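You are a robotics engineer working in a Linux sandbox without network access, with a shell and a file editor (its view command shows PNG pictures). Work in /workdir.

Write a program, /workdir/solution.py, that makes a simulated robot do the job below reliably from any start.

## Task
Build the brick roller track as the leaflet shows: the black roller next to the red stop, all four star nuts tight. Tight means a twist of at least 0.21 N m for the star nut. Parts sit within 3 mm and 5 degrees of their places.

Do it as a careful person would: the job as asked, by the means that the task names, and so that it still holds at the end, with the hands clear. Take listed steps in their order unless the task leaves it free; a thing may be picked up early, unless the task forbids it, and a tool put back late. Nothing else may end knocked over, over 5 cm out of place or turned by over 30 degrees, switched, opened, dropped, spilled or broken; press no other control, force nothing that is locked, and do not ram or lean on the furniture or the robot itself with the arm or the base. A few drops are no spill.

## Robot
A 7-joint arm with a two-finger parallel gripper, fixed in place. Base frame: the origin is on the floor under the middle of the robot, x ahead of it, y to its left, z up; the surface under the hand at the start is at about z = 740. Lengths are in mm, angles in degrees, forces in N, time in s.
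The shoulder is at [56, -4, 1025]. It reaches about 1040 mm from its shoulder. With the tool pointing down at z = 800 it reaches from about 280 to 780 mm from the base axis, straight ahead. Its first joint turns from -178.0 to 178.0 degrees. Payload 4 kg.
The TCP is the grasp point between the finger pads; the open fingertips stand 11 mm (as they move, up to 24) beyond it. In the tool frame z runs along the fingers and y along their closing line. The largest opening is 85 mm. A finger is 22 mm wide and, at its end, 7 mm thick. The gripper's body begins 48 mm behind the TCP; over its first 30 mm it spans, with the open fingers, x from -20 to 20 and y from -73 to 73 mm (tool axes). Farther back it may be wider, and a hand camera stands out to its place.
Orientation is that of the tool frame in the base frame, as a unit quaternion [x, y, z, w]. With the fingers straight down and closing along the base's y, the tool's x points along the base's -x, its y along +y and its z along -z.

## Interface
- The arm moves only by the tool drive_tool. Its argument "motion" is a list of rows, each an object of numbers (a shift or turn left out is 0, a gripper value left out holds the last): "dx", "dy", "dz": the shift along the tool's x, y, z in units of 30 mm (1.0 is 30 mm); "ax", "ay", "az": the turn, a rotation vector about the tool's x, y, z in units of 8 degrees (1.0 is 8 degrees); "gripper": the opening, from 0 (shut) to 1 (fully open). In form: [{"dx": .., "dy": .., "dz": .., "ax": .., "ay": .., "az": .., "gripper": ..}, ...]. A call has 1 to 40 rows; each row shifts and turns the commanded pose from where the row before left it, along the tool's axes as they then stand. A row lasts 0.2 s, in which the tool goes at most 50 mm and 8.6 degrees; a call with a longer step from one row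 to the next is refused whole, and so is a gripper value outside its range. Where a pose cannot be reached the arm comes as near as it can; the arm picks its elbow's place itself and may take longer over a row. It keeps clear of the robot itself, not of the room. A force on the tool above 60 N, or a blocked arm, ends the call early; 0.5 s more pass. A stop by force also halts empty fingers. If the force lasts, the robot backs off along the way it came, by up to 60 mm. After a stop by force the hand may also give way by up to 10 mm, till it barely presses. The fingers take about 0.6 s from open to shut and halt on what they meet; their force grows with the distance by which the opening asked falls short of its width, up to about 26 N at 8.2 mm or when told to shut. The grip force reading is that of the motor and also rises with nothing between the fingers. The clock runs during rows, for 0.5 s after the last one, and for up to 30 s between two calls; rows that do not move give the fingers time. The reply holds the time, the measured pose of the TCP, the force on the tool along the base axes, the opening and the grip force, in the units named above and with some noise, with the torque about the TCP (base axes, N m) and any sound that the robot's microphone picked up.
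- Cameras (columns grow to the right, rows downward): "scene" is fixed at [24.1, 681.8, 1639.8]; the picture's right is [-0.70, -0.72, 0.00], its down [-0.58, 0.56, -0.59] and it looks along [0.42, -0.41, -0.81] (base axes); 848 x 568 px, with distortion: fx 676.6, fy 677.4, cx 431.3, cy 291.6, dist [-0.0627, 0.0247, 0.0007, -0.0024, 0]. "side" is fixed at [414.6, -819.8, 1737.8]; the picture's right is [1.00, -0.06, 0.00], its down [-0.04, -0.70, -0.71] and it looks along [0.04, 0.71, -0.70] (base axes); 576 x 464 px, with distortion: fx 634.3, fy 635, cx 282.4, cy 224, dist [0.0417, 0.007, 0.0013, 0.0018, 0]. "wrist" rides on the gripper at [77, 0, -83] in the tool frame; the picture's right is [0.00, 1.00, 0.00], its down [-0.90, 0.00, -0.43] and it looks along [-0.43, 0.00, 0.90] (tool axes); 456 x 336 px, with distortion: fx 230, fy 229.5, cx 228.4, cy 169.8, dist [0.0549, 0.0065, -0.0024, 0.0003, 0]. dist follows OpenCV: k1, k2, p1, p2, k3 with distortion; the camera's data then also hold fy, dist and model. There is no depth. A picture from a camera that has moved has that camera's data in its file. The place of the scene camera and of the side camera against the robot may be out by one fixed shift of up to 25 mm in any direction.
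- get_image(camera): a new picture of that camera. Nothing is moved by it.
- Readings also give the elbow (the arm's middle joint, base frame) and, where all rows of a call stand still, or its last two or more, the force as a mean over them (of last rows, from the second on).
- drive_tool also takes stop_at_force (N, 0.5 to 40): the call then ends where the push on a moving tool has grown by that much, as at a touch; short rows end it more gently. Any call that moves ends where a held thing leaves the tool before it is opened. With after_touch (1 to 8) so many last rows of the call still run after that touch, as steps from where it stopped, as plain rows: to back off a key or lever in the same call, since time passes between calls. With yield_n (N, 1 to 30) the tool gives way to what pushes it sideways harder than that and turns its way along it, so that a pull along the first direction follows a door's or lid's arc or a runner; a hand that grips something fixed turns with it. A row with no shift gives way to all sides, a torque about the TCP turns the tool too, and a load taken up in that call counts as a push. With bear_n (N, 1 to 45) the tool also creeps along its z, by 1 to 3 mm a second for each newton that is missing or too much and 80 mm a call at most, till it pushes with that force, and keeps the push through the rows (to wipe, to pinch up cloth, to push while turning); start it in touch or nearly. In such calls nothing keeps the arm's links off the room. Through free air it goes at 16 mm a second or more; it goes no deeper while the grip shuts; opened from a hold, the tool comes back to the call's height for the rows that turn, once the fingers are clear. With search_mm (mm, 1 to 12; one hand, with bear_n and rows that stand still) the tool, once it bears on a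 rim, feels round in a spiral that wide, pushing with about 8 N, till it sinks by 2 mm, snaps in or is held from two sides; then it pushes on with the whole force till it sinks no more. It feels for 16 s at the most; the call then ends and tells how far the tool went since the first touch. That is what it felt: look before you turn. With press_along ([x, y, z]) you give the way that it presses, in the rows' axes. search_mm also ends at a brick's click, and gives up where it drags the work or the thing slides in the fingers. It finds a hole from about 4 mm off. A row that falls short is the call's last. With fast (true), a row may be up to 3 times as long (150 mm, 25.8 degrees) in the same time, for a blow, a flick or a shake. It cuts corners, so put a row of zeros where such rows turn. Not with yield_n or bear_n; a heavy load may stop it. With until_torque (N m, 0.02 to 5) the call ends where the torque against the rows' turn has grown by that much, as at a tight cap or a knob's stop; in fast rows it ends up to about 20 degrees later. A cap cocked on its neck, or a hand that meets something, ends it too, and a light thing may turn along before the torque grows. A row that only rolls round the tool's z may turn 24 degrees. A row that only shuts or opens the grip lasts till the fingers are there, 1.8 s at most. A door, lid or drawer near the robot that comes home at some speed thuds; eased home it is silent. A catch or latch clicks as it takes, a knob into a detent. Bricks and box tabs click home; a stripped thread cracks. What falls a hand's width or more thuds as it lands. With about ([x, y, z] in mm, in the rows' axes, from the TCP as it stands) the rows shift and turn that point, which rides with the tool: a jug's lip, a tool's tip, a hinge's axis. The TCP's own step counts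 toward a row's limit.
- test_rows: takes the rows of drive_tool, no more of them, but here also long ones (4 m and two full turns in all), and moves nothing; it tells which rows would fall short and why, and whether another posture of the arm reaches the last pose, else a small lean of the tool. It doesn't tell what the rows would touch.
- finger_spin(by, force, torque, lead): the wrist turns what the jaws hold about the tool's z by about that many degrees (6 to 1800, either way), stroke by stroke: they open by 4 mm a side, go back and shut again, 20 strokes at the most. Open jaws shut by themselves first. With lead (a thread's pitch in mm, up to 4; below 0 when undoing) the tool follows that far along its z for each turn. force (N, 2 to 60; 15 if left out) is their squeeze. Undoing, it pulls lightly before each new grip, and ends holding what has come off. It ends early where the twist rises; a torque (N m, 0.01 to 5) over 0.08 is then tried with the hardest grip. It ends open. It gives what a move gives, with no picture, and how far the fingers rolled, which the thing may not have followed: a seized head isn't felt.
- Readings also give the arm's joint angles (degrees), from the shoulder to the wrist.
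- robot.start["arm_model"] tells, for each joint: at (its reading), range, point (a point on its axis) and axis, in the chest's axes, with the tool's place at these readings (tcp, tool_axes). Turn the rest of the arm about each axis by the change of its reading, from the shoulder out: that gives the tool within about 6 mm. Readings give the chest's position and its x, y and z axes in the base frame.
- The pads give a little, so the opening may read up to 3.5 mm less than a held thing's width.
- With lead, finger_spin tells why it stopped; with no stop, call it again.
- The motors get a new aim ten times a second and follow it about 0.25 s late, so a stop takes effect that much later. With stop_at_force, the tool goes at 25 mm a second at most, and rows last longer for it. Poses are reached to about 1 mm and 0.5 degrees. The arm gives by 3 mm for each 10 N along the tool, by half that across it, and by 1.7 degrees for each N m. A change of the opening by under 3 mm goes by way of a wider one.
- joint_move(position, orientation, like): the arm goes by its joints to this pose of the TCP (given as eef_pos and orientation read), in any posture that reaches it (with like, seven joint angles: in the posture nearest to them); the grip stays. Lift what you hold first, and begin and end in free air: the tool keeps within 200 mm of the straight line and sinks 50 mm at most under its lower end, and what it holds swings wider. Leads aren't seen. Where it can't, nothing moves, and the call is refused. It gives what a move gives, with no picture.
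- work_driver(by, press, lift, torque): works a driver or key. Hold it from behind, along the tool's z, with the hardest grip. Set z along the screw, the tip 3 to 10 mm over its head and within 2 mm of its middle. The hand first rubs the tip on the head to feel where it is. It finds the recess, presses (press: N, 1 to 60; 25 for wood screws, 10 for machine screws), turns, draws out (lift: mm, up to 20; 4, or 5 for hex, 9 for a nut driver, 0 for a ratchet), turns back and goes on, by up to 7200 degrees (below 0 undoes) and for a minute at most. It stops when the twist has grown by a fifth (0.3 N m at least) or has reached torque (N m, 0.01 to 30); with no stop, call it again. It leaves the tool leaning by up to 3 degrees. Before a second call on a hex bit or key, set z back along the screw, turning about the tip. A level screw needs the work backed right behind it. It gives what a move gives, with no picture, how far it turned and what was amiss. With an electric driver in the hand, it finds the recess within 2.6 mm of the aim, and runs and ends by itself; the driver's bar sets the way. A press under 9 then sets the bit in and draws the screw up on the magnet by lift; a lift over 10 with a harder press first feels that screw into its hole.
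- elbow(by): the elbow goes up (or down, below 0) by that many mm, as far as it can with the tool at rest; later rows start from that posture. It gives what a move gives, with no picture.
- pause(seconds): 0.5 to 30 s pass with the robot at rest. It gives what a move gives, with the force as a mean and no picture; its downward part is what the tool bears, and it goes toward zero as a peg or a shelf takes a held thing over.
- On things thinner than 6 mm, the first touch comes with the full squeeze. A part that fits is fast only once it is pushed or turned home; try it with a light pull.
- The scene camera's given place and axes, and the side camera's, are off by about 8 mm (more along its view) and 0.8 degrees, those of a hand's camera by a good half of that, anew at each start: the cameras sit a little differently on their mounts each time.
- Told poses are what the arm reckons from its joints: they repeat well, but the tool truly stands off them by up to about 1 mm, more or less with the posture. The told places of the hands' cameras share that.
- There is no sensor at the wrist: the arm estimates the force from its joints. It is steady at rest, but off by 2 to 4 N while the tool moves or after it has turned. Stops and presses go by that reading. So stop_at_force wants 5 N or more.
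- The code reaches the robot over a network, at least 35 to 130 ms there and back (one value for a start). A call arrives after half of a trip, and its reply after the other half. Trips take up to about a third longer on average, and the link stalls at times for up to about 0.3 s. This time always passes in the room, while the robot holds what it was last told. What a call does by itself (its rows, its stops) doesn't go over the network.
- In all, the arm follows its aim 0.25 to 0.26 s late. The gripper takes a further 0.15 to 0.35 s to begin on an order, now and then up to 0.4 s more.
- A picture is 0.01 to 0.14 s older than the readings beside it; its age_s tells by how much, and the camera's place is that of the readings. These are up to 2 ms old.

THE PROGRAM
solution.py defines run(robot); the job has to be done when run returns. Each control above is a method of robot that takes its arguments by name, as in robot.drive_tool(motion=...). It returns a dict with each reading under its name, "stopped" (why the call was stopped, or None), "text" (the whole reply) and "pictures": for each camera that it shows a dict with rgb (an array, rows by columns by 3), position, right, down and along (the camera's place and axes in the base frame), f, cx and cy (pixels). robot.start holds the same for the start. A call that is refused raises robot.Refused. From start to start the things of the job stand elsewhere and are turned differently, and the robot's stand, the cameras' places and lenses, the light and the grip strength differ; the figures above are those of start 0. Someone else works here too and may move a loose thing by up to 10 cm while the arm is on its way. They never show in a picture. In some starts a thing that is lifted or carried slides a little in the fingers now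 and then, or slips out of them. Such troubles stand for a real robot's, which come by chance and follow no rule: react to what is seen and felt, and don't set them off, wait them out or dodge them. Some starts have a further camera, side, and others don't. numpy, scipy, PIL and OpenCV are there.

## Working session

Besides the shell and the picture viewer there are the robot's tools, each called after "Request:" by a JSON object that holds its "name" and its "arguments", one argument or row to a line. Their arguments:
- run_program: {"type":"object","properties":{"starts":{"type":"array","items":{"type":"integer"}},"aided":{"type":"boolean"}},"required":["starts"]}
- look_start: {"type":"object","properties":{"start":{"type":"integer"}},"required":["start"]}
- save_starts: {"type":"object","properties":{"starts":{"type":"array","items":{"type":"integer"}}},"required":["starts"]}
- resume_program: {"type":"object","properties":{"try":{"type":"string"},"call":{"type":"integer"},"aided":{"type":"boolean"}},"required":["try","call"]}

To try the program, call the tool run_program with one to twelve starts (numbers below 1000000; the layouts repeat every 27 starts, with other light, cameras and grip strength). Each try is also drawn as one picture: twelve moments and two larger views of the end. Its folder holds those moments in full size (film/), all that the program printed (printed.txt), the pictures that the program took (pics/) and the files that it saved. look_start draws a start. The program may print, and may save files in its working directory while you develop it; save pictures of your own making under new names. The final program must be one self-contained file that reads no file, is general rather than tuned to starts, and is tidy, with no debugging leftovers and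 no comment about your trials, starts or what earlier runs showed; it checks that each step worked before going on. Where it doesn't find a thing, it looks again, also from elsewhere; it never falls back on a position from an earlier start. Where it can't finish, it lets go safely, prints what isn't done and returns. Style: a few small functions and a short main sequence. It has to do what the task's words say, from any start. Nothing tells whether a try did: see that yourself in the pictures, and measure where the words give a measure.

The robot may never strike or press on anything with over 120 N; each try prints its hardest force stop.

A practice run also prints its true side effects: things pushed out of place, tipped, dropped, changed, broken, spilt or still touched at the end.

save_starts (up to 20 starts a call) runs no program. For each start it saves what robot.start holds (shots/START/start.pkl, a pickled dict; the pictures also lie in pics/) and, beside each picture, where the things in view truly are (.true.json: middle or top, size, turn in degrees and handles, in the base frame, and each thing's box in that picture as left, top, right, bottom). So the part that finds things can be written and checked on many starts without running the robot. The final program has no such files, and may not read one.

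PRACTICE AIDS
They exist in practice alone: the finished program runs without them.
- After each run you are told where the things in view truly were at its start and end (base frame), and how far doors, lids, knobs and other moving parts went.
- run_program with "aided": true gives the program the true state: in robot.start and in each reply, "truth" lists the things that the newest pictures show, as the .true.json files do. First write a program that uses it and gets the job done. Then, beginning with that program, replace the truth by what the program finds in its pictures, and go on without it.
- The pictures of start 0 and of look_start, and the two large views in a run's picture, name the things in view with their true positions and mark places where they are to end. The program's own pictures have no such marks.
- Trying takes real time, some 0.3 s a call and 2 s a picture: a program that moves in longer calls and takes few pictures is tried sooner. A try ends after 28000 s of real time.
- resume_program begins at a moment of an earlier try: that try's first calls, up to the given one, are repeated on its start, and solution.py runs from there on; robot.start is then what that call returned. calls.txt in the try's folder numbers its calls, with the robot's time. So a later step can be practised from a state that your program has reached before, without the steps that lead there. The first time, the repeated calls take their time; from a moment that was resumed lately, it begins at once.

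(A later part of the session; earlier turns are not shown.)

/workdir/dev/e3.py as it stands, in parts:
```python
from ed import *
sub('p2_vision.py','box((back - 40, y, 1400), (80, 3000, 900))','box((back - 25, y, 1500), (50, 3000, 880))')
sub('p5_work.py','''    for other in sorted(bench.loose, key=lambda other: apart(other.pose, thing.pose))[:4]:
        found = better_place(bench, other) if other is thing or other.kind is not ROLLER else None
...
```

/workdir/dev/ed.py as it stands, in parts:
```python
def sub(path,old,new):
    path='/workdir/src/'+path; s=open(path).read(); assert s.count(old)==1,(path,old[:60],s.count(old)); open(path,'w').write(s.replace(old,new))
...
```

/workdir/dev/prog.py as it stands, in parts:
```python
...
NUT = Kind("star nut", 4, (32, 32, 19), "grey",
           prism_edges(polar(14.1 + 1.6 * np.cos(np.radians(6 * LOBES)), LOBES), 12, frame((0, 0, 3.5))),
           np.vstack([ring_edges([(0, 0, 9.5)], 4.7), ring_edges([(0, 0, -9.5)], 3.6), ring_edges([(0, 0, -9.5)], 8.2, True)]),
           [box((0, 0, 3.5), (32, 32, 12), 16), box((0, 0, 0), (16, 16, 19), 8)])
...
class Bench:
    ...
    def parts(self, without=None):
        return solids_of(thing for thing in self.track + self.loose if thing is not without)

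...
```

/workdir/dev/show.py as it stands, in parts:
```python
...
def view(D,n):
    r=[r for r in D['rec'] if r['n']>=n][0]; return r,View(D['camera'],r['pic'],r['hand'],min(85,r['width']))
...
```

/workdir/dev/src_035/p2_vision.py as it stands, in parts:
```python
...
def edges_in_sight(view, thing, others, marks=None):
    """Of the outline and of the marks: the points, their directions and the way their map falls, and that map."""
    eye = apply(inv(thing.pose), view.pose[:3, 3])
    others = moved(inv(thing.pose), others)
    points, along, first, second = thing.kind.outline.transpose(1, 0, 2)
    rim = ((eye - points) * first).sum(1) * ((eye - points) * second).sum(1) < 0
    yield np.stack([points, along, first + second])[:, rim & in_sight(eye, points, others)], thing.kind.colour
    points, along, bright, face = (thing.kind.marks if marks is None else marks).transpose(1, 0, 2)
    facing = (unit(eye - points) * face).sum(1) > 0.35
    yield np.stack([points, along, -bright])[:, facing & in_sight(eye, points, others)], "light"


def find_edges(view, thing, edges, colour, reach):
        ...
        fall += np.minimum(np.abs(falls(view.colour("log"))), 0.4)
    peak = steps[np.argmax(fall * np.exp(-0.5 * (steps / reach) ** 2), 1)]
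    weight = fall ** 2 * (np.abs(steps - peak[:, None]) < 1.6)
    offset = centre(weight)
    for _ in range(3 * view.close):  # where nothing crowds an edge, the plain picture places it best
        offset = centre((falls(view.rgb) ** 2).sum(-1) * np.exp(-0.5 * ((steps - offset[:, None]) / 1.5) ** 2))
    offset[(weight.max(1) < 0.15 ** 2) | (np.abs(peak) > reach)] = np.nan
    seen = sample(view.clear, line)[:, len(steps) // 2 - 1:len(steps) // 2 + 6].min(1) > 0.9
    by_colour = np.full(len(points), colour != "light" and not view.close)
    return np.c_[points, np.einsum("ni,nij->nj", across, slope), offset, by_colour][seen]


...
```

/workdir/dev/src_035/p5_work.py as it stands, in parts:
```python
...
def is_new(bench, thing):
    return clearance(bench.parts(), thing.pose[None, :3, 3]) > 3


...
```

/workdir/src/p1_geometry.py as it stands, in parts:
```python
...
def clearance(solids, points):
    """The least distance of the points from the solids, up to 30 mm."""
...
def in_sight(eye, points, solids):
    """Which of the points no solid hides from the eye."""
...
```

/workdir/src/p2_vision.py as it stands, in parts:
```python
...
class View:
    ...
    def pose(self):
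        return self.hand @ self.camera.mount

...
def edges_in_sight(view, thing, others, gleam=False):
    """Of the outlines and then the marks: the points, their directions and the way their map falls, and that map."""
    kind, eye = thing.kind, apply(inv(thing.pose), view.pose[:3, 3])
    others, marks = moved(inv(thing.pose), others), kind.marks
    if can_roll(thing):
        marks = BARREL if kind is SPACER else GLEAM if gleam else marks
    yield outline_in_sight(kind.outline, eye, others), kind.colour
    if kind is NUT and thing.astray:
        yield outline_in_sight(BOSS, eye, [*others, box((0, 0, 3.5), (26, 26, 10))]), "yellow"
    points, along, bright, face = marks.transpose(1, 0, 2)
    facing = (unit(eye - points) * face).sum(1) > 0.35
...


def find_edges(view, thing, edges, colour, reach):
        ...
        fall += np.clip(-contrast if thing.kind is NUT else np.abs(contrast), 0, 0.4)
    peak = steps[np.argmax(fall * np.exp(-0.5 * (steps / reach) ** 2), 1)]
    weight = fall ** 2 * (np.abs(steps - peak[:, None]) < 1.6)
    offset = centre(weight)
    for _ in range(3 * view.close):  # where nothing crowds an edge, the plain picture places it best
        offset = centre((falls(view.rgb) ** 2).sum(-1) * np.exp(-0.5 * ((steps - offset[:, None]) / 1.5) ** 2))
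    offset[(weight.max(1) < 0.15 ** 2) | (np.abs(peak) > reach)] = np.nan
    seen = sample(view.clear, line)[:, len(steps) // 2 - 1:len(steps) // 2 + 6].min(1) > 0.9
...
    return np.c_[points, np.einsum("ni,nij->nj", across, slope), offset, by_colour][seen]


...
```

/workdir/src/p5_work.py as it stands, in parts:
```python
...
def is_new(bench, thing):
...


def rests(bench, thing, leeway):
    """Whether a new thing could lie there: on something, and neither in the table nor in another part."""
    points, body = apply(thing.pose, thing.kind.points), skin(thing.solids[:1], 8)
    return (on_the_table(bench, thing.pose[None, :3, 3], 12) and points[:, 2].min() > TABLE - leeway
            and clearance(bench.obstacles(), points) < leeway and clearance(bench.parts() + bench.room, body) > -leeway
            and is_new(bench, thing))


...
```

View /workdir/dev/nut.png

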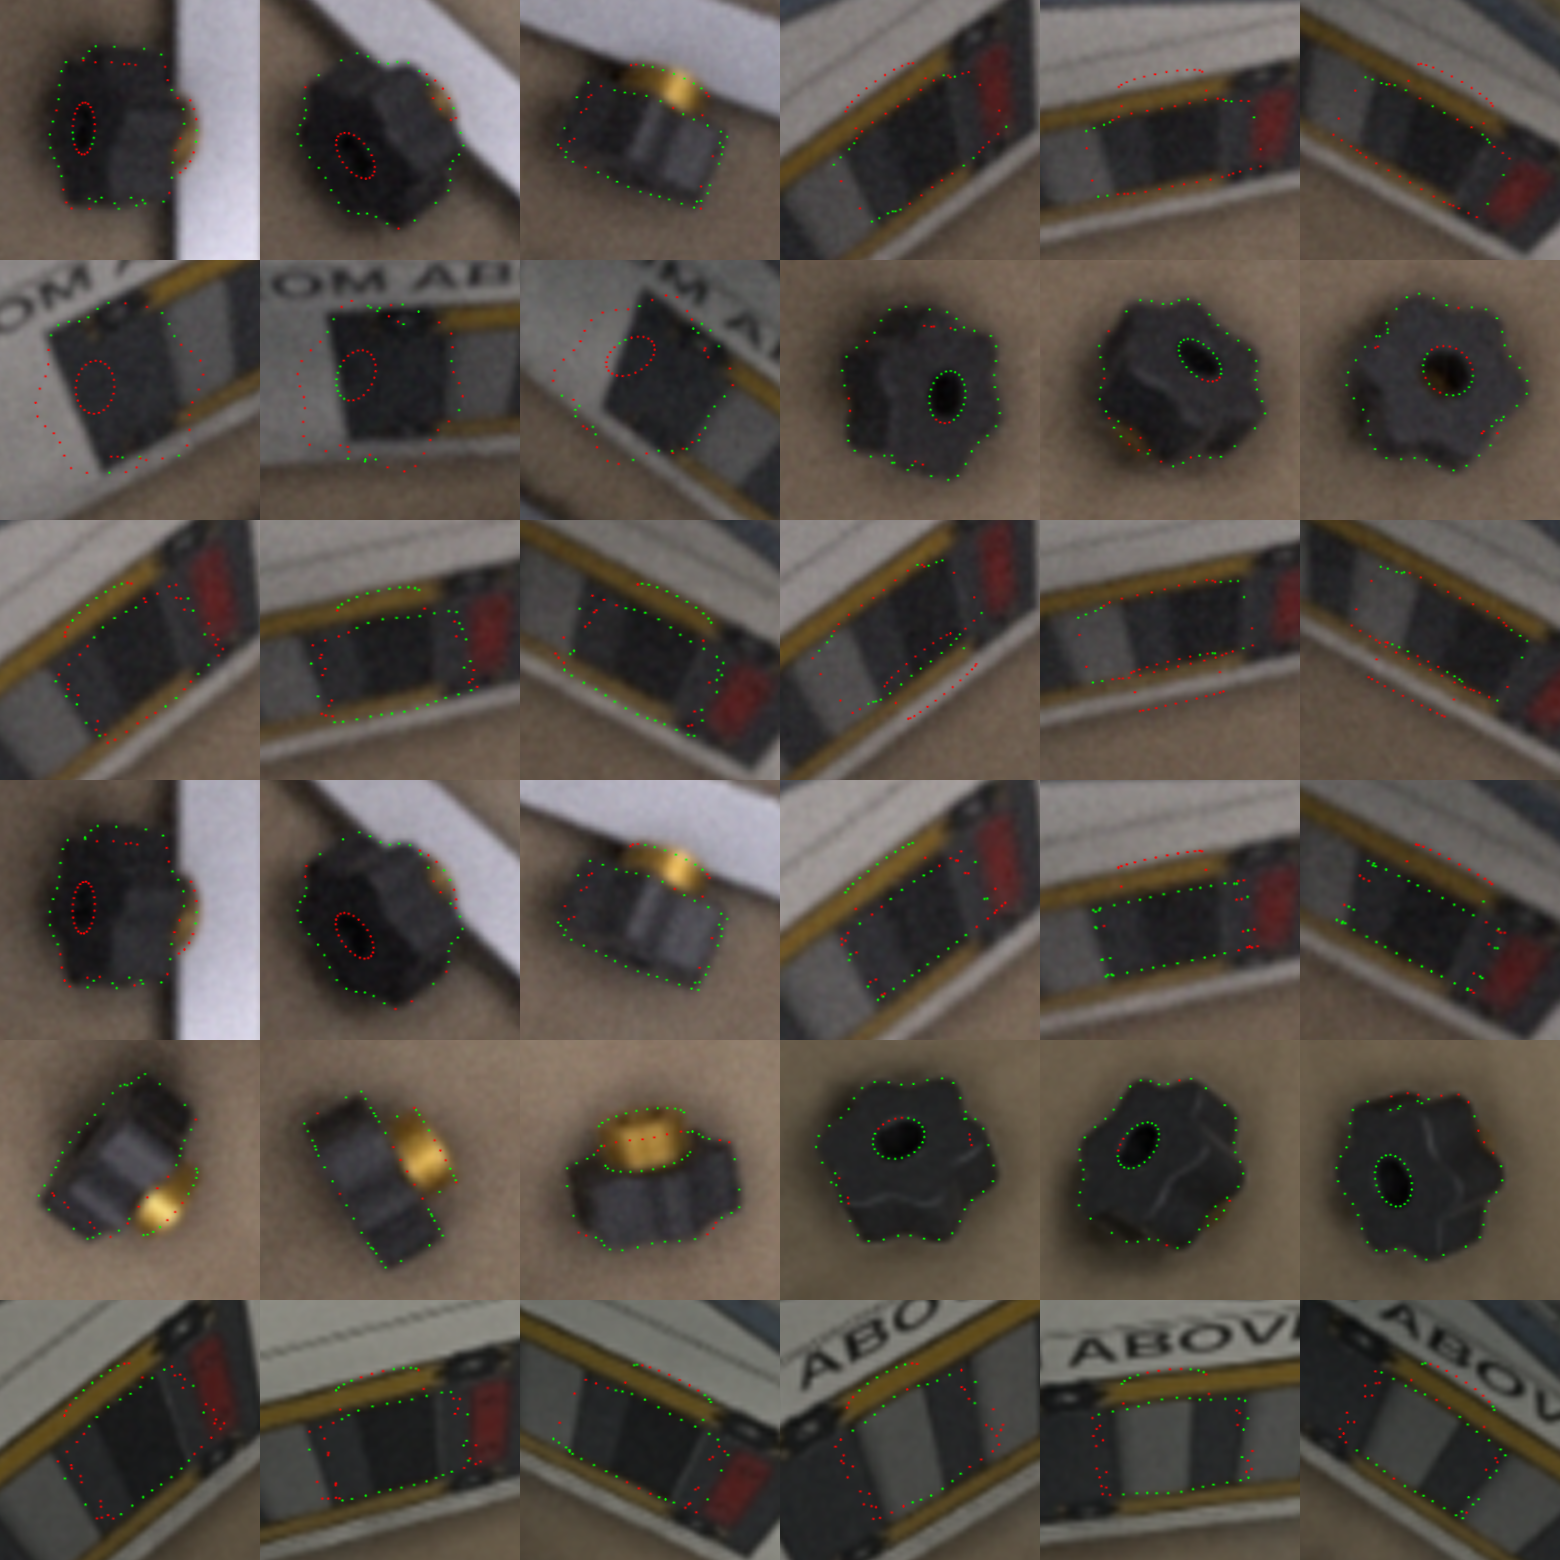

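```bash
cd /workdir/dev; cat > e.py <<'E'
from ed import *
V='p2_vision.py'
sub(V,'''in_sight(eye, points, others)], "light"''','''in_sight(eye, points, others)], "log" if kind is NUT else "light"''')
sub(V,'colour != "light" and not view.close','colour not in ("light", "log") and not view.close')
W='p5_work.py'
sub(W,"return clearance(bench.parts(), thing.pose[None, :3, 3]) > 3","return clearance(bench.parts() + bench.room, thing.pose[None, :3, 3]) > 3")
sub(W,"clearance(bench.parts(), body) > -leeway","clearance(bench.parts() + bench.room, body) > -leeway")
E
python3 e.py; sh build.sh; sed -i "s/'nook'\*int(near),flush/'nook'*int(near),'' if rests(b,t,4.5) else 'REJ',flush/" t7.py;  (python3 t7.py nut 036_start20 036_start25 > o1.txt 2>&1 &); python3 t7.py nut 036_start23 036_start24 > o2.txt 2>&1; sleep 20; cat o1.txt o2.txt | grep -v REJ; cat o1.txt o2.txt | grep -c REJ
```

```text
036 20 250 5 old q0.52 [587. -21. 754.] 0.00  new q0.68 [586.  -23.6 755.9] 0.41  
036 20 262 4 old q0.63 [719.  95. 804.] 0.00  new q0.44 [727.3  88.4 803.4] 0.00  
036 20 461 5 old q0.76 [ 671. -153.  752.] 0.71  new q0.70 [ 670.6 -153.9  751.7] 0.75  
036 20 574 5 old q0.51 [732.  88. 789.] 0.09  new q0.52 [728.   86.5 790.1] 0.09  
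036 20 796 5 old q0.51 [586. -16. 762.] 0.00  new q0.67 [585.8 -23.4 754.9] 0.40  
036 20 878 4 old q0.67 [ 474. -242.  756.] 0.00  new q0.48 [ 473.7 -251.   755.3] 0.00  
036 25 193 5 old q0.97 [ 590. -185.  750.] 1.00  new q0.93 [ 589.6 -185.3  750.2] 1.00  
036 25 394 5 old q0.64 [ 478. -315.  756.] 0.00  new q0.78 [ 473.2 -321.8  755.6] 0.00  
036 25 491 3 old q0.91 [ 529. -204.  751.] -1.00  new q0.89 [ 529.4 -204.2  750.4] -1.00  
036 25 619 5 old q0.65 [ 469. -321.  756.] 0.00  new q0.82 [ 470.5 -320.1  755.4] 0.00  
036 25 793 4 old q0.50 [690. 109. 799.] 0.00  new q0.56 [688.6 107.6 798.2] 0.00  
036 23 117 5 old q0.85 [ 519. -266.  752.] 0.74  new q0.83 [ 519.  -266.2  752.1] 0.74  
036 23 183 5 old q0.41 [734.  58. 809.] 0.00  new q0.53 [737.8  54.4 796.9] -0.02  
036 23 271 5 old q0.50 [730.  54. 800.] 0.30  new q0.56 [737.6  55.2 799.3] 0.00  
036 23 316 5 old q0.66 [ 431. -364.  756.] 0.00  new q0.86 [ 426.5 -371.4  755.6] 0.00  
036 23 383 5 old q0.95 [ 502. -272.  751.] -1.00  new q0.97 [ 501.9 -272.4  750.9] -1.00  
036 23 398 5 old q0.43 [740.  54. 794.] 0.02  new q0.55 [738.2  54.7 795.6] -0.07  
036 24 117 5 old q0.72 [ 541. -200.  752.] 0.76  new q0.78 [ 541.3 -200.9  751.4] 0.75  
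036 24 191 3 old q0.57 [ 548. -104.  754.] 0.49  new q0.63 [ 547.  -103.1  754.8] 0.54  
036 24 259 4 old q0.46 [690.  58. 803.] 0.00  new q0.55 [688.8  53.3 795.9] 0.02  
036 24 271 4 old q0.41 [684. 157. 803.] 0.00  new q0.51 [688.3 143.2 798.7] -0.03  
036 24 344 4 old q0.48 [680.  63. 803.] 0.00  new q0.58 [688.6  61.2 798.4] -0.00  
036 24 389 5 old q0.42 [ 429. -361.  756.] 0.00  new q0.73 [ 411.6 -360.6  755.7] -0.01  
036 24 477 3 old q0.55 [ 416. -361.  754.] 0.00  new q0.81 [ 411.5 -360.6  754.6] 0.00  
036 24 671 4 old q0.39 [679. 159. 777.] -0.29  new q0.49 [688.1 143.6 799.2] -0.03  
8
```

```bash
cd /workdir; ls; ls dev; wc -l src/*.py; cat src/p1_geometry.py src/p2_vision.py
```

```text
data
dev
pics
runs
shots
solution.py
src
start0
__pycache__
a.png
acc.py
arm0.py
b.png
ba.py
ba1.npy
ba1.py
ba2.py
build.sh
cl.py
count
crop.py
data.py
drops.py
dry.py
dry2.py
e.py
e1.py
e2.py
e3.py
ed.py
ev.sh
geo.py
harness.py
hold.py
hold2.py
lg.sh
lib0.py
lj.sh
m0.png
m1.png
m2.png
mont.py
nut.png
o1.txt
o2.txt
practice.py
prog.py
ref.pkl
show.py
slides.py
sm.sh
spacer.png
src_027
src_029
src_030
src_033
src_035
t1.py
t10.py
t11.py
t12.py
t13.py
t14.py
t15.py
t16.py
t17.py
t18.py
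t19.py
t2.py
t20.py
t21.py
t22.py
t23.py
t24.py
t25.py
t26.py
t27.py
t28.py
t3.py
t4.py
t5.py
t6.py
t7.py
t8.py
t9.py
tr.sh
tt.py
wrapper.py
  300 src/p1_geometry.py
  329 src/p2_vision.py
  154 src/p3_arm.py
  292 src/p4_plan.py
  457 src/p5_work.py
   63 src/p6_nuts.py
   70 src/p7_main.py
 1665 total
"""Builds the brick roller track with the wrist camera alone.

Poses are 4 x 4 matrices in the base frame, in mm and degrees. A part's frame lies in its
middle, with x along its length and z up as it sits in the finished track.
"""
from collections import namedtuple
from contextlib import suppress
from dataclasses import dataclass, replace
from functools import cached_property, lru_cache
from itertools import islice, product
from random import random

import cv2
import numpy as np
from numpy.linalg import inv, norm
from scipy.spatial.transform import Rotation

TABLE = 740.0
ALONG, ACROSS, UP = np.eye(3)


class Trouble(Exception):
    """A step did not work."""


# ------------------------------------------------------------------ poses and solids

def frame(at=(0, 0, 0), turn=(0, 0, 0)):
    pose = np.eye(4)
    pose[:3, :3] = Rotation.from_rotvec(turn, degrees=True).as_matrix()
    pose[:3, 3] = at
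    return pose


def twist(pose):
    """The shift and the rotation vector of a pose, as six numbers."""
    return np.r_[pose[:3, 3], Rotation.from_matrix(pose[:3, :3]).as_rotvec(degrees=True)]


def apply(pose, points):
    return np.asarray(points, float) @ pose[:3, :3].T + pose[:3, 3]


def raised(pose, height):
    return frame((0, 0, height)) @ pose


def apart(a, b):
    return norm(a[:3, 3] - b[:3, 3])


def unit(vectors):
    return vectors / (norm(vectors, axis=-1, keepdims=True) + 1e-9)


def polar(radius, angle):
    return np.stack([radius * np.cos(np.radians(angle)), radius * np.sin(np.radians(angle))], -1)


Solid = namedtuple("Solid", "pose half radius")  # a box whose edges along z may be rounded


def box(at, size, radius=0, turn=(0, 0, 0)):
    return Solid(frame(at, turn), np.array(size) / 2, radius)


def moved(pose, solids):
    return [s._replace(pose=pose @ s.pose) for s in solids]


def corners(solid):
    return apply(solid.pose, np.array(list(product((-1, 1), repeat=3))) * solid.half)


def distance(solid, points):
    """How far the points are outside the solid; below zero inside it."""
    q = np.abs((points - solid.pose[:3, 3]) @ solid.pose[:3, :3]) - solid.half
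    u, v = q[..., 0] + solid.radius, q[..., 1] + solid.radius
    flat = np.hypot(np.maximum(u, 0), np.maximum(v, 0)) + np.minimum(np.maximum(u, v), 0)
    return np.maximum(flat - solid.radius, q[..., 2])


def skin(solids, step):
    """Points spread over the surfaces of the solids."""
    cloud = []
    for s in solids:
        axes = [np.linspace(-h, h, int(2 * h / step) + 2) for h in s.half]
        p = np.stack(np.meshgrid(*axes), -1).reshape(-1, 3)
        p = p[(np.abs(p) > s.half - 1e-6).any(1)]
        core = np.clip(p[:, :2], s.radius - s.half[:2], s.half[:2] - s.radius)
        out = p[:, :2] - core
        p[:, :2] = core + unit(out) * np.minimum(norm(out, axis=1, keepdims=True), s.radius)
        cloud.append(apply(s.pose, p))
    return np.vstack(cloud)


def clearance(solids, points):
    """The least distance of the points from the solids, up to 30 mm."""
    low, high = points.min(0) - 30, points.max(0) + 30
    least = 30.0
    for s in solids:
        span = np.abs(s.pose[:3, :3]) @ s.half
        if (s.pose[:3, 3] + span > low).all() and (s.pose[:3, 3] - span < high).all():
            least = min(least, distance(s, points).min())
    return least


def in_sight(eye, points, solids):
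    """Which of the points no solid hides from the eye."""
    seen = np.ones(len(points), bool)
    points = points + 3 * unit(eye - points)
    for s in solids:
        near, far = ((p - s.pose[:3, 3]) @ s.pose[:3, :3] for p in (points, eye))
        cuts = [(side * (s.half + 1) - near) / (far - near + 1e-9) for side in (1, -1)]
        seen &= np.maximum(np.minimum(*cuts).max(1), 0) > np.minimum(np.maximum(*cuts).min(1), 1)
    return seen


# ------------------------------------------------------------------ the parts

def prism_edges(polygon, height, pose=np.eye(4), step=5):
    """Points on a prism's edges, each with the edge's direction and its two faces' normals."""
    a = np.c_[polygon, np.zeros(len(polygon))]
    along = np.roll(a, -1, 0) - a
    out = unit(np.cross(along, UP))
    edges = []
    for i in range(len(a)):
        for k in shares(norm(along[i]), step):
            edges += [(a[i] + k * along[i] + side * height / 2 * UP, unit(along[i]), out[i], side * UP)
                      for side in (1, -1)]
        edges += [(a[i] + (k - 0.5) * height * UP, UP, out[i], out[i - 1]) for k in shares(height, step)]
    edges = np.array(edges) @ pose[:3, :3].T
    edges[:, 0] += pose[:3, 3]
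    return edges


def shares(length, step):
    count = max(1, round(length / step))
    return (np.arange(count) + 0.5) / count


def ring_edges(centres, radius, light_inside=False):
    """Points on circles that lie in level faces, with direction, bright side and face normal."""
    edges = []
    for centre, angle in product(centres, range(0, 360, 15)):
        out = np.r_[polar(1, angle), 0]
        edges.append((centre + radius * out, np.cross((0, 0, 1), out),
                      -out if light_inside else out, (0, 0, np.sign(centre[2]))))
    return np.array(edges).reshape(-1, 4, 3)


def rectangle(length, width):
    return np.array([(1, -1), (1, 1), (-1, 1), (-1, -1)]) * (length / 2, width / 2)


def circle(radius):
    return polar(radius, np.arange(0, 360, 15))


def hole_pair(offset, height, radius):
    return ring_edges(list(product((offset, -offset), (0,), (height / 2, -height / 2))), radius)


@dataclass(eq=False)
class Kind:
    name: str
    count: int
    size: tuple
    colour: str
    outline: np.ndarray
    marks: np.ndarray  # edges between light and dark: holes, and the mouths of slots
    solids: list
    ups: tuple = (UP, ACROSS)  # the directions in it that can point up when it lies on the table

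    @cached_property
    def points(self):
        return skin(self.solids, 8)

    @property
    def ends(self):
        """Two points near its ends, or twice its middle if it is round."""
        return np.outer((1, -1), ALONG) * (self.size[0] / 2 - 15) * (self.size[0] > 40)


def plain_kind(name, count, size, colour, marks):
    return Kind(name, count, size, colour, prism_edges(rectangle(*size[:2]), size[2]), marks,
                [box((0, 0, 0), size)])


SLOTS = (104, 52, 0, -52, -104)
STUDS = [(135, -62), (-135, 62), (-135, -62), (135, 62)]
STUD_TOP = 99
PIN_LINE = 142
NO_MARKS = ring_edges([], 0)

BED = plain_kind("track bed", 1, (330, 150, 8), "grey", NO_MARKS)
BED.solids += [box((x, y, STUD_TOP / 2), (8, 8, STUD_TOP), 4) for x, y in STUDS]
BED.solids += [box((PIN_LINE, y, 12), (6, 6, 24), 3) for y in (26, -26)]
KEEPER = plain_kind("keeper bar", 2, (300, 16, 10), "grey", hole_pair(135, 10, 4.5))
RAIL = plain_kind("guide rail", 2, (300, 18, 14), "yellow", hole_pair(135, 14, 4.5))
STOP = plain_kind("end stop", 1, (84, 16, 70), "red", hole_pair(26, 70, 3.5))
PLATE = plain_kind("side plate", 2, (300, 16, 40), "blue", hole_pair(135, 40, 4.5))
NOTCH = [(6.5, 20), (4.5, 16), (4.5, 6), (-4.5, 6), (-4.5, 16), (-6.5, 20)]
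PLATE.outline = prism_edges([(150, -20), (150, 20), *[(s + x, z) for s in SLOTS for x, z in NOTCH],
                             (-150, 20), (-150, -20)], 16, frame(turn=(90, 0, 0)))
PLATE.outline = PLATE.outline[(np.abs(PLATE.outline[:, 0, 1]) > 7.9) | (np.abs(PLATE.outline[:, 0, 0]) > 140)]
PLATE.marks = np.vstack([PLATE.marks, [((s + 6.5 * side, y, 20), (0, 1, 0), (side, 0, 0), (-0.9 * side, 0, 0.4))
                                       for s, side, y in product(SLOTS, (1, -1), range(-5, 6, 2))]])
GLEAM = np.array([((end * x, 2.5 * side, 2), ALONG, -side * ACROSS, UP)  # of a roller's axle; no mark to measure by
                  for end, x, side in product((1, -1), range(53, 66, 3), (1, -1))], float)
ROLLER = Kind("roller", 5, (100, 32, 32), "grey", prism_edges(circle(16), 100, frame(turn=(0, 90, 0))),
              NO_MARKS, [box((0, 0, 0), (32, 32, 100), 16, (0, 90, 0)),
                         box((0, 0, 0), (8, 8, 134), 4, (0, 90, 0))])
FACES = [(0, 0, 10), (0, 0, -10)]
SPACER = Kind("spacer", 4, (18, 18, 20), "white", prism_edges(circle(9), 20),
              np.vstack([ring_edges(FACES, 4.4), ring_edges(FACES, 9, True)]),
              [box((0, 0, 0), (18, 18, 20), 9)])
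BARREL = np.array([(np.r_[polar(9, angle), z], np.r_[polar(1, angle + 90), 0], -np.sign(z) * UP, np.r_[polar(1, angle), 0])
                   for angle, z in product(range(0, 360, 10), (10, -10))])  # the marks of a spacer on its side
LOBES = np.arange(0, 360, 10)
NUT = Kind("star nut", 4, (32, 32, 19), "grey",
           prism_edges(polar(14.1 + 1.6 * np.cos(np.radians(6 * LOBES)), LOBES), 12, frame((0, 0, 3.5))),
           np.vstack([ring_edges([(0, 0, 9.5)], 4.7), ring_edges([(0, 0, -9.5)], 3.6), ring_edges([(0, 0, -9.5)], 8.2, True)]),
           [box((0, 0, 3.5), (32, 32, 12), 16), box((0, 0, 0), (16, 16, 19), 8)])
BOSS = prism_edges(circle(8), 7, frame((0, 0, -6)))  # the brass foot of a nut
NUT.ups = (UP, -UP, ALONG, ACROSS, np.array([0.66, 0, 0.75]), np.array([0, 0.66, 0.75]))
PLATE.ups, ROLLER.ups = (UP, ACROSS, -UP), (UP,)
KINDS = (PLATE, RAIL, STOP, KEEPER, ROLLER, SPACER, NUT)

SEATS = {PLATE: [frame((0, y, 24)) for y in (-62, 62)],  # in the bed's frame, in the order of work
         STOP: [frame((PIN_LINE, 0, 39), (0, 0, 90))],
         ROLLER: [frame((x, 0, 34), (0, 0, 90)) for x in SLOTS],
         KEEPER: [frame((0, y, 49)) for y in (-62, 62)],
         SPACER: [frame((*stud, 64)) for stud in STUDS],
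         RAIL: [frame((0, y, 81)) for y in (-62, 62)],
         NUT: [frame((*stud, 104.5)) for stud in STUDS]}  # on the start of the thread


def lowest(kind, pose):
    return apply(pose, kind.points)[:, 2].min()


def lying(kind, up, at=(0, 0), yaw=0):
    """The pose of a part that rests on the table with this of its directions pointing up."""
    pitch, roll = np.degrees([-np.arcsin(up[0]), np.arctan2(up[1], up[2])])
    return (frame((*at, TABLE - (kind.points @ up).min()), (0, 0, yaw))
            @ frame(turn=(0, pitch, 0)) @ frame(turn=(roll, 0, 0)))


@dataclass(eq=False)
class Thing:
    kind: Kind
    pose: np.ndarray
    black: bool = False
    astray: bool = False  # found again after it was lost

    @property
    def solids(self):
        return moved(self.pose, self.kind.solids)


def can_roll(thing):
    return thing.kind is ROLLER or thing.kind is SPACER and abs(thing.pose[2, 2]) < 0.7


def solids_of(things):
    return [solid for thing in things for solid in thing.solids]


def shift(things, motion):
    for thing in things:
        thing.pose = motion @ thing.pose


# ------------------------------------------------------------------ the hand's shape

OPEN = 85
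BODY = [box((0, 0, -101), (80, 80, 78), 40), box((0, 0, -250), (94, 94, 220), 47),
        box((65, 0, -165), (42, 92, 42)), box((85, 0, -96), (40, 30, 40)), box((-47, 0, -102), (26, 36, 36))]


def fingertip(opening):
    """How far the fingertips stand beyond the TCP."""
    return np.sqrt(57 ** 2 - (opening / 2 - 6) ** 2) - 33


def fingers(opening):
    tip, gap = fingertip(opening), opening / 2
    links = 62 + opening / 7
    spans = [(11, gap, gap + 8, tip - 15, tip), (11, gap, gap + 14, tip - 38, tip - 15),
             (14, gap, gap + 32, tip - 58, tip - 38), (20, gap, (gap + 36 + links) / 2, -50, tip - 58),
             (20, 0, links, -95, -50)]
    return [box((0, side * (y0 + y1) / 2, (z0 + z1) / 2), (2 * x, y1 - y0, z1 - z0))
            for (x, y0, y1, z0, z1), side in product(spans, (1, -1))]


@lru_cache(None)
def hand_points(opening):
    return np.vstack([skin(fingers(opening), 5), skin(BODY, 12)])


# ------------------------------------------------------------------ pictures

def log_colour(rgb):
    """The logarithms of red to green and of blue to green."""
    log = np.log(rgb + 6)
    return log[..., ::2] - log[..., 1:2]


def ramp(values, low, high):
    return np.clip((values - low) / (high - low), 0, 1).astype(np.float32)


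def tool_pose(reading):
    return frame(reading["eef_pos"], Rotation.from_quat(reading["orientation"]).as_rotvec(degrees=True))


class Camera:
    """What is known of the wrist camera: its seat on the hand and the wood's colour in it."""

    def __init__(self, start):
        picture = start["pictures"]["wrist"]
        axes = Rotation.from_matrix(np.transpose([picture[k] for k in ("right", "down", "along")]))
        self.mount = inv(tool_pose(start)) @ frame(picture["position"], axes.as_rotvec(degrees=True))
        self.wood = None

    def learn_wood(self, views):
        """Takes the wood's colour from the warmer half of what lies on the table's level ahead."""
        ahead = np.dstack([*np.meshgrid(np.linspace(480, 780, 40), np.linspace(-250, 650, 90)), np.full((90, 40), TABLE)])
        colours = np.vstack([sample(log_colour(v.rgb), v.pixels(ahead))[sample(v.clear, v.pixels(ahead)) > 0.9]
                             for v in views])
        warmth = colours[:, 0] - colours[:, 1]
        self.wood = np.median(colours[warmth > np.percentile(warmth, 40)], 0)


class View:
    """A wrist picture with the hand's pose; a close one is of a part in the hand."""

    def __init__(self, camera, picture, hand, opening, close=False):
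        self.camera, self.picture, self.hand, self.close = camera, picture, hand, close
        self.rgb, self.maps = np.float32(picture["rgb"]), {}
        self.clear = np.pad(np.ones(np.subtract(self.rgb.shape[:2], 6), np.float32), 3)  # where no finger is
        for solid in moved(hand, fingers(opening)):
            outline = self.pixels(corners(solid._replace(half=solid.half + 2)))
            cv2.fillConvexPoly(self.clear, cv2.convexHull(outline.round().astype(np.int32)), 0)

    @property
    def pose(self):
        return self.hand @ self.camera.mount

    def pixels(self, points):
        q, lens = apply(inv(self.pose), points), self.picture
        x, y = (np.clip(q[..., i] / np.maximum(q[..., 2], 1), -3, 3) for i in (0, 1))
        k1, k2, p1, p2, _ = lens["dist"]
        r2 = x * x + y * y
        scale = 1 + k1 * r2 + k2 * r2 * r2
        return np.stack([lens["f"] * (x * scale + 2 * p1 * x * y + p2 * (r2 + 2 * x * x)) + lens["cx"],
                         lens["fy"] * (y * scale + 2 * p2 * x * y + p1 * (r2 + 2 * y * y)) + lens["cy"]], -1)

    def colour(self, name):
        """How much each pixel is of that colour, from 0 to 1; "light" is plain brightness."""
        if not self.maps:
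            tint = log_colour(self.rgb) - self.camera.wood
            wooden = tint[norm(tint, axis=-1) < 0.1]
            red, blue = np.moveaxis(tint - (np.median(wooden, 0) if len(wooden) > 5000 else 0), -1, 0)
            cool = 3 * blue - 1.9 * red
            green = self.rgb[..., 1].astype(np.uint8)
            light = np.float32((green + 6.0) / (cv2.medianBlur(green, 71) + 6.0))
            grey = np.minimum(ramp(cool, 0.1, 0.85), ramp(cool, 1.8, 1.25))
            greyish, wood = ramp(grey, 0, 0.4), ramp(np.hypot(red, blue), 0.16, 0.06)
            self.maps = dict(blue=ramp(cool, 1.0, 2.0), yellow=ramp(cool, -0.4, -1.4), red=ramp(red, 0.12, 0.42),
                             grey=grey, white=ramp(light, 0.9, 1.6) * greyish, wood=wood, other=1 - wood, light=light, log=np.log(self.rgb[..., 1] + 6),
                             black=ramp(green / np.average(green, weights=wood + 1e-4), 0.8, 0.45) * greyish)
        return self.maps[name]


def sample(image, pixels):
    pixels = pixels.astype(np.float32)
    return cv2.remap(image, pixels[..., 0], pixels[..., 1], cv2.INTER_LINEAR)


# ------------------------------------------------------------------ fitting a part to pictures

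def outline_in_sight(outline, eye, others):
    points, along, first, second = outline.transpose(1, 0, 2)
    rim = ((eye - points) * first).sum(1) * ((eye - points) * second).sum(1) < 0
    return np.stack([points, along, first + second])[:, rim & in_sight(eye, points, others)]


def edges_in_sight(view, thing, others, gleam=False):
    """Of the outlines and then the marks: the points, their directions and the way their map falls, and that map."""
    kind, eye = thing.kind, apply(inv(thing.pose), view.pose[:3, 3])
    others, marks = moved(inv(thing.pose), others), kind.marks
    if can_roll(thing):
        marks = BARREL if kind is SPACER else GLEAM if gleam else marks
    yield outline_in_sight(kind.outline, eye, others), kind.colour
    if kind is NUT and thing.astray:
        yield outline_in_sight(BOSS, eye, [*others, box((0, 0, 3.5), (26, 26, 10))]), "yellow"
    points, along, bright, face = marks.transpose(1, 0, 2)
    facing = (unit(eye - points) * face).sum(1) > 0.35
    yield np.stack([points, along, -bright])[:, facing & in_sight(eye, points, others)], "log" if kind is NUT else "light"


def find_edges(view, thing, edges, colour, reach):
    """Rows of: model point, pixels per mm across the edge, offset of the edge seen, placed by colour."""
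    pose = thing.pose
    points = apply(pose, edges[0])
    pixels = view.pixels(points)
    slope = np.stack([view.pixels(points + step) - pixels for step in np.eye(3) / 10], -1) * 10
    tangent, outward = (np.einsum("nij,nj->ni", slope, v @ pose[:3, :3].T) for v in edges[1:])
    across = unit(tangent[:, ::-1] * (1, -1))
    across *= np.sign((across * outward).sum(1, keepdims=True))
    steps = np.arange(-reach - 1.5, reach + 1.6, 0.5)
    line = pixels[:, None] + steps[:, None] * across[:, None]
    steps = steps[2:-2]

    def falls(image):
        profile = sum(sample(image, line + k * unit(tangent)[:, None]) for k in (-1, 0, 1)) / 3
        return profile[:, :-4] - profile[:, 4:]

    def centre(weight):
        return (weight * steps).sum(1) / (weight.sum(1) + 1e-9)

    fall = np.maximum(falls(view.colour(colour)), 0)
    if thing.astray and colour == "grey":  # it may lie on other grey parts
        contrast = falls(view.colour("log"))
        fall += np.clip(-contrast if thing.kind is NUT else np.abs(contrast), 0, 0.4)
    peak = steps[np.argmax(fall * np.exp(-0.5 * (steps / reach) ** 2), 1)]
    weight = fall ** 2 * (np.abs(steps - peak[:, None]) < 1.6)
    offset = centre(weight)
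    for _ in range(3 * view.close):  # where nothing crowds an edge, the plain picture places it best
        offset = centre((falls(view.rgb) ** 2).sum(-1) * np.exp(-0.5 * ((steps - offset[:, None]) / 1.5) ** 2))
    offset[(weight.max(1) < 0.15 ** 2) | (np.abs(peak) > reach)] = np.nan
    seen = sample(view.clear, line)[:, len(steps) // 2 - 1:len(steps) // 2 + 6].min(1) > 0.9
    by_colour = np.full(len(points), colour not in ("light", "log") and not view.close)
    return np.c_[points, np.einsum("ni,nij->nj", across, slope), offset, by_colour][seen]


def motion_slopes(edges, pivot):
    """How the edges' pixels move with small shifts and turns about the pivot's axes."""
    slope, arm = edges[:, 3:6] @ pivot[:3, :3], apply(inv(pivot), edges[:, :3])
    return np.c_[slope, np.radians(np.cross(arm, slope))]


def edges_found(view, thing, groups, reach):
    return np.vstack([np.zeros((0, 8))] + [find_edges(view, thing, edges, colour, reach)
                                           for edges, colour in groups if edges.size])


def robust_step(slopes, offsets, reach, done=0):
    """Least squares that outliers do not sway; each unknown is held to about 1 from where it began."""
    step = np.zeros(slopes.shape[1])
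    for tolerance in np.geomspace(reach, reach / 4, 8):
        weighted = slopes.T / (1 + ((offsets - slopes @ step) / tolerance) ** 2) ** 2
        step = np.linalg.solve(weighted @ slopes + np.eye(len(step)), weighted @ offsets - done)
    return step


def nudge(thing, pivot, change):
    thing.pose = pivot @ frame(change[:3], change[3:6]) @ inv(pivot) @ thing.pose


LEVEL = (20, 20, 0, 0, 0, 10)
RESTING = (20, 20, 1, 0, 0, 10)
FREE = (20, 20, 20, 20, 20, 20)
BLUR = 0.5  # pixels by which a colour's outline may seem wider or narrower
CAMERA_SLACK = (5, 5, 5, 1, 1, 1)
ARM_SLACK = (0.6, 0.6, 0.6, 0.07, 0.07, 0.07)


def fit(views, thing, slack=LEVEL, reaches=(6, 4, 3, 2, 2), others=(), pivot=None):
    """Moves the thing, as far as its slack about the pivot lets it, onto its edges in the views.

    Returns the share of edges that agree.
    """
    groups = [list(edges_in_sight(view, thing, others)) for view in views]
    pivot = frame(thing.pose[:3, 3]) if pivot is None else pivot
    slack, done = np.r_[slack, BLUR], np.zeros(7)
    for reach in reaches:
        edges = np.vstack([edges_found(view, thing, group, reach) for view, group in zip(views, groups)])
        found = edges[~np.isnan(edges[:, 6])]
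        if len(found) < 10:
            return 0.0
        slopes = np.c_[motion_slopes(found, pivot), found[:, 7]] * slack
        step = robust_step(slopes, found[:, 6], reach, done)
        done[:6] += step[:6]
        nudge(thing, pivot, step * slack)
        pivot = pivot @ frame((step * slack)[:3])
    return float((np.abs(found[:, 6] - slopes @ step) < 1).sum() / len(edges))


def calibrate(views, things):
    """Corrects the camera's seat and the things' places together, allowing for the arm's error in each view."""
    pairs = [(view, thing, list(edges_in_sight(view, thing, solids_of(t for t in things if t is not thing))))
             for view, thing in product(views, things)]
    slack = np.r_[LEVEL, BLUR]
    for reach in (6, 4, 3, 2, 2):
        rows = []
        for view, thing, groups in pairs:
            found = edges_found(view, thing, groups, reach)
            own = np.c_[motion_slopes(found, frame(thing.pose[:3, 3])), found[:, 7]] * slack
            rows.append(np.c_[found[:, 6], -motion_slopes(found, view.pose) * CAMERA_SLACK,
                              np.kron([t is thing for t in things], own),
                              np.kron([v is view for v in views], motion_slopes(found, view.hand) * ARM_SLACK)])
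        rows = np.vstack(rows)
        rows = rows[~np.isnan(rows[:, 0])]
        step = robust_step(rows[:, 1:], rows[:, 0], reach)
        views[0].camera.mount = views[0].camera.mount @ frame(*np.split(step[:6] * CAMERA_SLACK, 2))
        for thing, change in zip(things, step[6:6 + 7 * len(things)].reshape(-1, 7)):
            nudge(thing, frame(thing.pose[:3, 3]), change * slack)


def fit_nut(views, nut, slack=LEVEL):
    """Fits a star nut whose turn is not known."""
    tries = [Thing(NUT, nut.pose @ frame(turn=(0, 0, yaw))) for yaw in (0, 15, 30, 45)]
    scores = [fit(views, thing, slack, (5, 4, 3, 2, 2)) for thing in tries]
    nut.pose = tries[np.argmax(scores)].pose
    return max(scores)


def marks_agree(views, thing, others):
    """The share of the thing's marks that the views show, or a half where they would not show any."""
    offsets = np.concatenate([edges_found(view, thing, list(edges_in_sight(view, thing, others, gleam=True))[1:], 2)[:, 6]
                              for view in views])
    return (np.sum(np.abs(offsets) < 1.2) + 4) / (len(offsets) + 8)


def fit_lie(views, thing, others):
    """Fits a part that may lie on any side or lean on something; a long one may also lie farther along."""
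    def best_of(guesses):
        tries = []
        for guess in guesses:
            tried = replace(thing, pose=guess)
            for slack, handicap in ((RESTING, 0), (FREE, 0.07)):
                agreement = fit(views, tried, slack, (10, 6, 4, 3, 2), others)
                if kind is ROLLER:
                    tried.pose = tried.pose @ frame(turn=(-np.degrees(np.arctan2(*tried.pose[2, 1:3])), 0, 0))
                tries.append((0.7 * agreement + 0.3 * marks_agree(views, tried, others) - handicap, tried.pose))
        return max(tries, key=lambda entry: entry[0])

    kind, at = thing.kind, thing.pose[:2, 3]
    lift = lowest(kind, thing.pose) - TABLE
    yaws = np.degrees(np.arctan2(*thing.pose[1::-1, 0])) + np.arange(0, 360, 180 if kind.size[0] > 40 else 40)
    pitches = (0, 20) if kind is ROLLER else (0,)
    agreement, thing.pose = best_of([thing.pose] + [raised(lying(kind, up, at, yaw), lift) @ frame(turn=(0, pitch, 0))
                                                    for up, yaw, pitch in product(kind.ups, yaws, pitches)])
    if kind.size[0] > 200 and agreement > 0.3:
        rolled = [thing.pose @ frame(turn=(roll, 0, 0)) for roll in range(0, 360, 90)]
        agreement, thing.pose = best_of(raised(pose, lowest(kind, thing.pose) - lowest(kind, pose)) for pose in rolled)
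        agreement, thing.pose = best_of(thing.pose @ frame(ALONG * along) for along in range(-52, 53, 13))
    return agreement


# ------------------------------------------------------------------ searching the table

CELL = 2.0
LEAFLET_WIDTH = 420
GRID = np.stack(np.meshgrid(np.arange(150, 1150, CELL), np.arange(-700, 1100, CELL), indexing="ij"), -1)


def mosaic(views, colour, height):
    """A top-down map of a colour at this height above the table."""
    points = np.dstack([GRID, np.full(GRID.shape[:2], TABLE + height)])
    total, weights = 0, 1e-6
    for view in views:
        pixels = view.pixels(points)
        weight = sample(view.clear, pixels) * unit(view.pose[:3, 3] - points)[..., 2] ** 8
        total, weights = total + weight * sample(view.colour(colour), pixels), weights + weight
    return (total / weights).astype(np.float32)


def template(length, width, yaw):
    """Plus over a part's footprint and minus over a band around it."""
    reach = int(np.hypot(length, width) / 2 / CELL) + 8
    cells = np.arange(-reach, reach + 1) * CELL
    points = np.stack(np.meshgrid(cells, cells, [0], indexing="ij"), -1)[:, :, 0]
    outside = distance(box((0, 0, 0), (length, width, 999), width / 2 * (length < 40), (0, 0, yaw)), points)
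    inner, band = outside < -1, (outside > 4) & (outside < 13)
    return (inner / inner.sum() - band / band.sum()).astype(np.float32)


def candidates(views, kind, allowed=True, up=UP, lift=0, colour=None):
    """Places on or over the table where the views show something like this kind in this lie, the likeliest first."""
    length, width, height = np.abs(lying(kind, up)[:3, :3]) @ kind.size
    image = mosaic(views, colour or kind.colour, lift + (height - 3 if length < 40 else height / 2 + 3 * (kind is ROLLER)))
    yaws = np.arange(0, 180, 450 / length) if length > 40 else [0]
    score, turn = np.full(image.shape, -1, np.float32), np.zeros(image.shape)
    for yaw in yaws:
        response = cv2.filter2D(image, -1, template(length, width, yaw))
        turn[response > score] = yaw
        score = np.maximum(score, response)
    score *= allowed
    for _ in range(40):
        cell = np.unravel_index(score.argmax(), score.shape)
        if score[cell] < 0.25:
            return
        yield float(score[cell]), Thing(kind, raised(lying(kind, up, GRID[cell], turn[cell]), lift))
        around = box((*GRID[cell], TABLE), (length * 1.2 + 16, width * 1.2 + 16, 9), turn=(0, 0, turn[cell]))
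        score[distance(around, np.dstack([GRID, GRID[..., 0] * 0 + TABLE])) < 0] = -1


def run_of(flags, start):
    """The first and last index of the run of true flags around the start, bridging small gaps."""
    flags = cv2.morphologyEx(flags.astype(np.uint8)[None], cv2.MORPH_CLOSE, np.ones((1, 15)))[0]
    gaps = np.r_[-1, np.flatnonzero(flags == 0), len(flags)]
    return gaps[gaps < start].max() + 1, gaps[gaps > start].min() - 1


def find_room(views, bed):
    """The table's top, and as solids the wall behind it and the leaflet that stands behind the bed."""
    wood = mosaic(views, "wood", 0)
    xs, ys = GRID[:, 0, 0], GRID[0, :, 1]
    x, y = bed.pose[:2, 3]
    row, column = np.searchsorted(xs, x), np.searchsorted(ys, y)
    beside = (np.abs(ys - y) > 300) & (np.abs(ys - y) < 520)
    front, back = xs[list(run_of(np.percentile(wood[:, beside], 65, axis=1) > 0.5, row))]
    share = np.percentile(wood[(xs > front + 10) & (xs < back - 10)], 75, axis=0)
    right, left = ys[list(run_of((share > 0.5) | (np.abs(ys - y) < 400), column))]
    fall = -np.gradient(np.median(wood[:, np.abs(ys - y) < 120], 1))
    foot = xs[np.argmax(fall * (xs > x + 70) * (xs < x + 160))]
    paper = 0.5 - wood[(xs > foot + 3) & (xs < foot + 15)].mean(0)
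    pattern = np.pad(np.ones(int(LEAFLET_WIDTH / CELL)), 6, constant_values=-3)
    match = np.where(np.abs(ys - y) < 250, np.convolve(paper, pattern, "same"), -np.inf)
    leaflet = frame((foot, ys[match.argmax()], TABLE), (0, 16, 0))
    top = box(((front + back) / 2, (right + left) / 2, TABLE - 25), (back - front, left - right, 50))
    wall = box((back + 50, y, 1300), (100, 3000, 1200))
    hung = box((back - 25, y, 1500), (50, 3000, 880))  # room for whatever stands out from the wall
    return top, [*moved(leaflet, [box((15, 0, 150), (30, LEAFLET_WIDTH + 6, 310))]), wall, hung]
```

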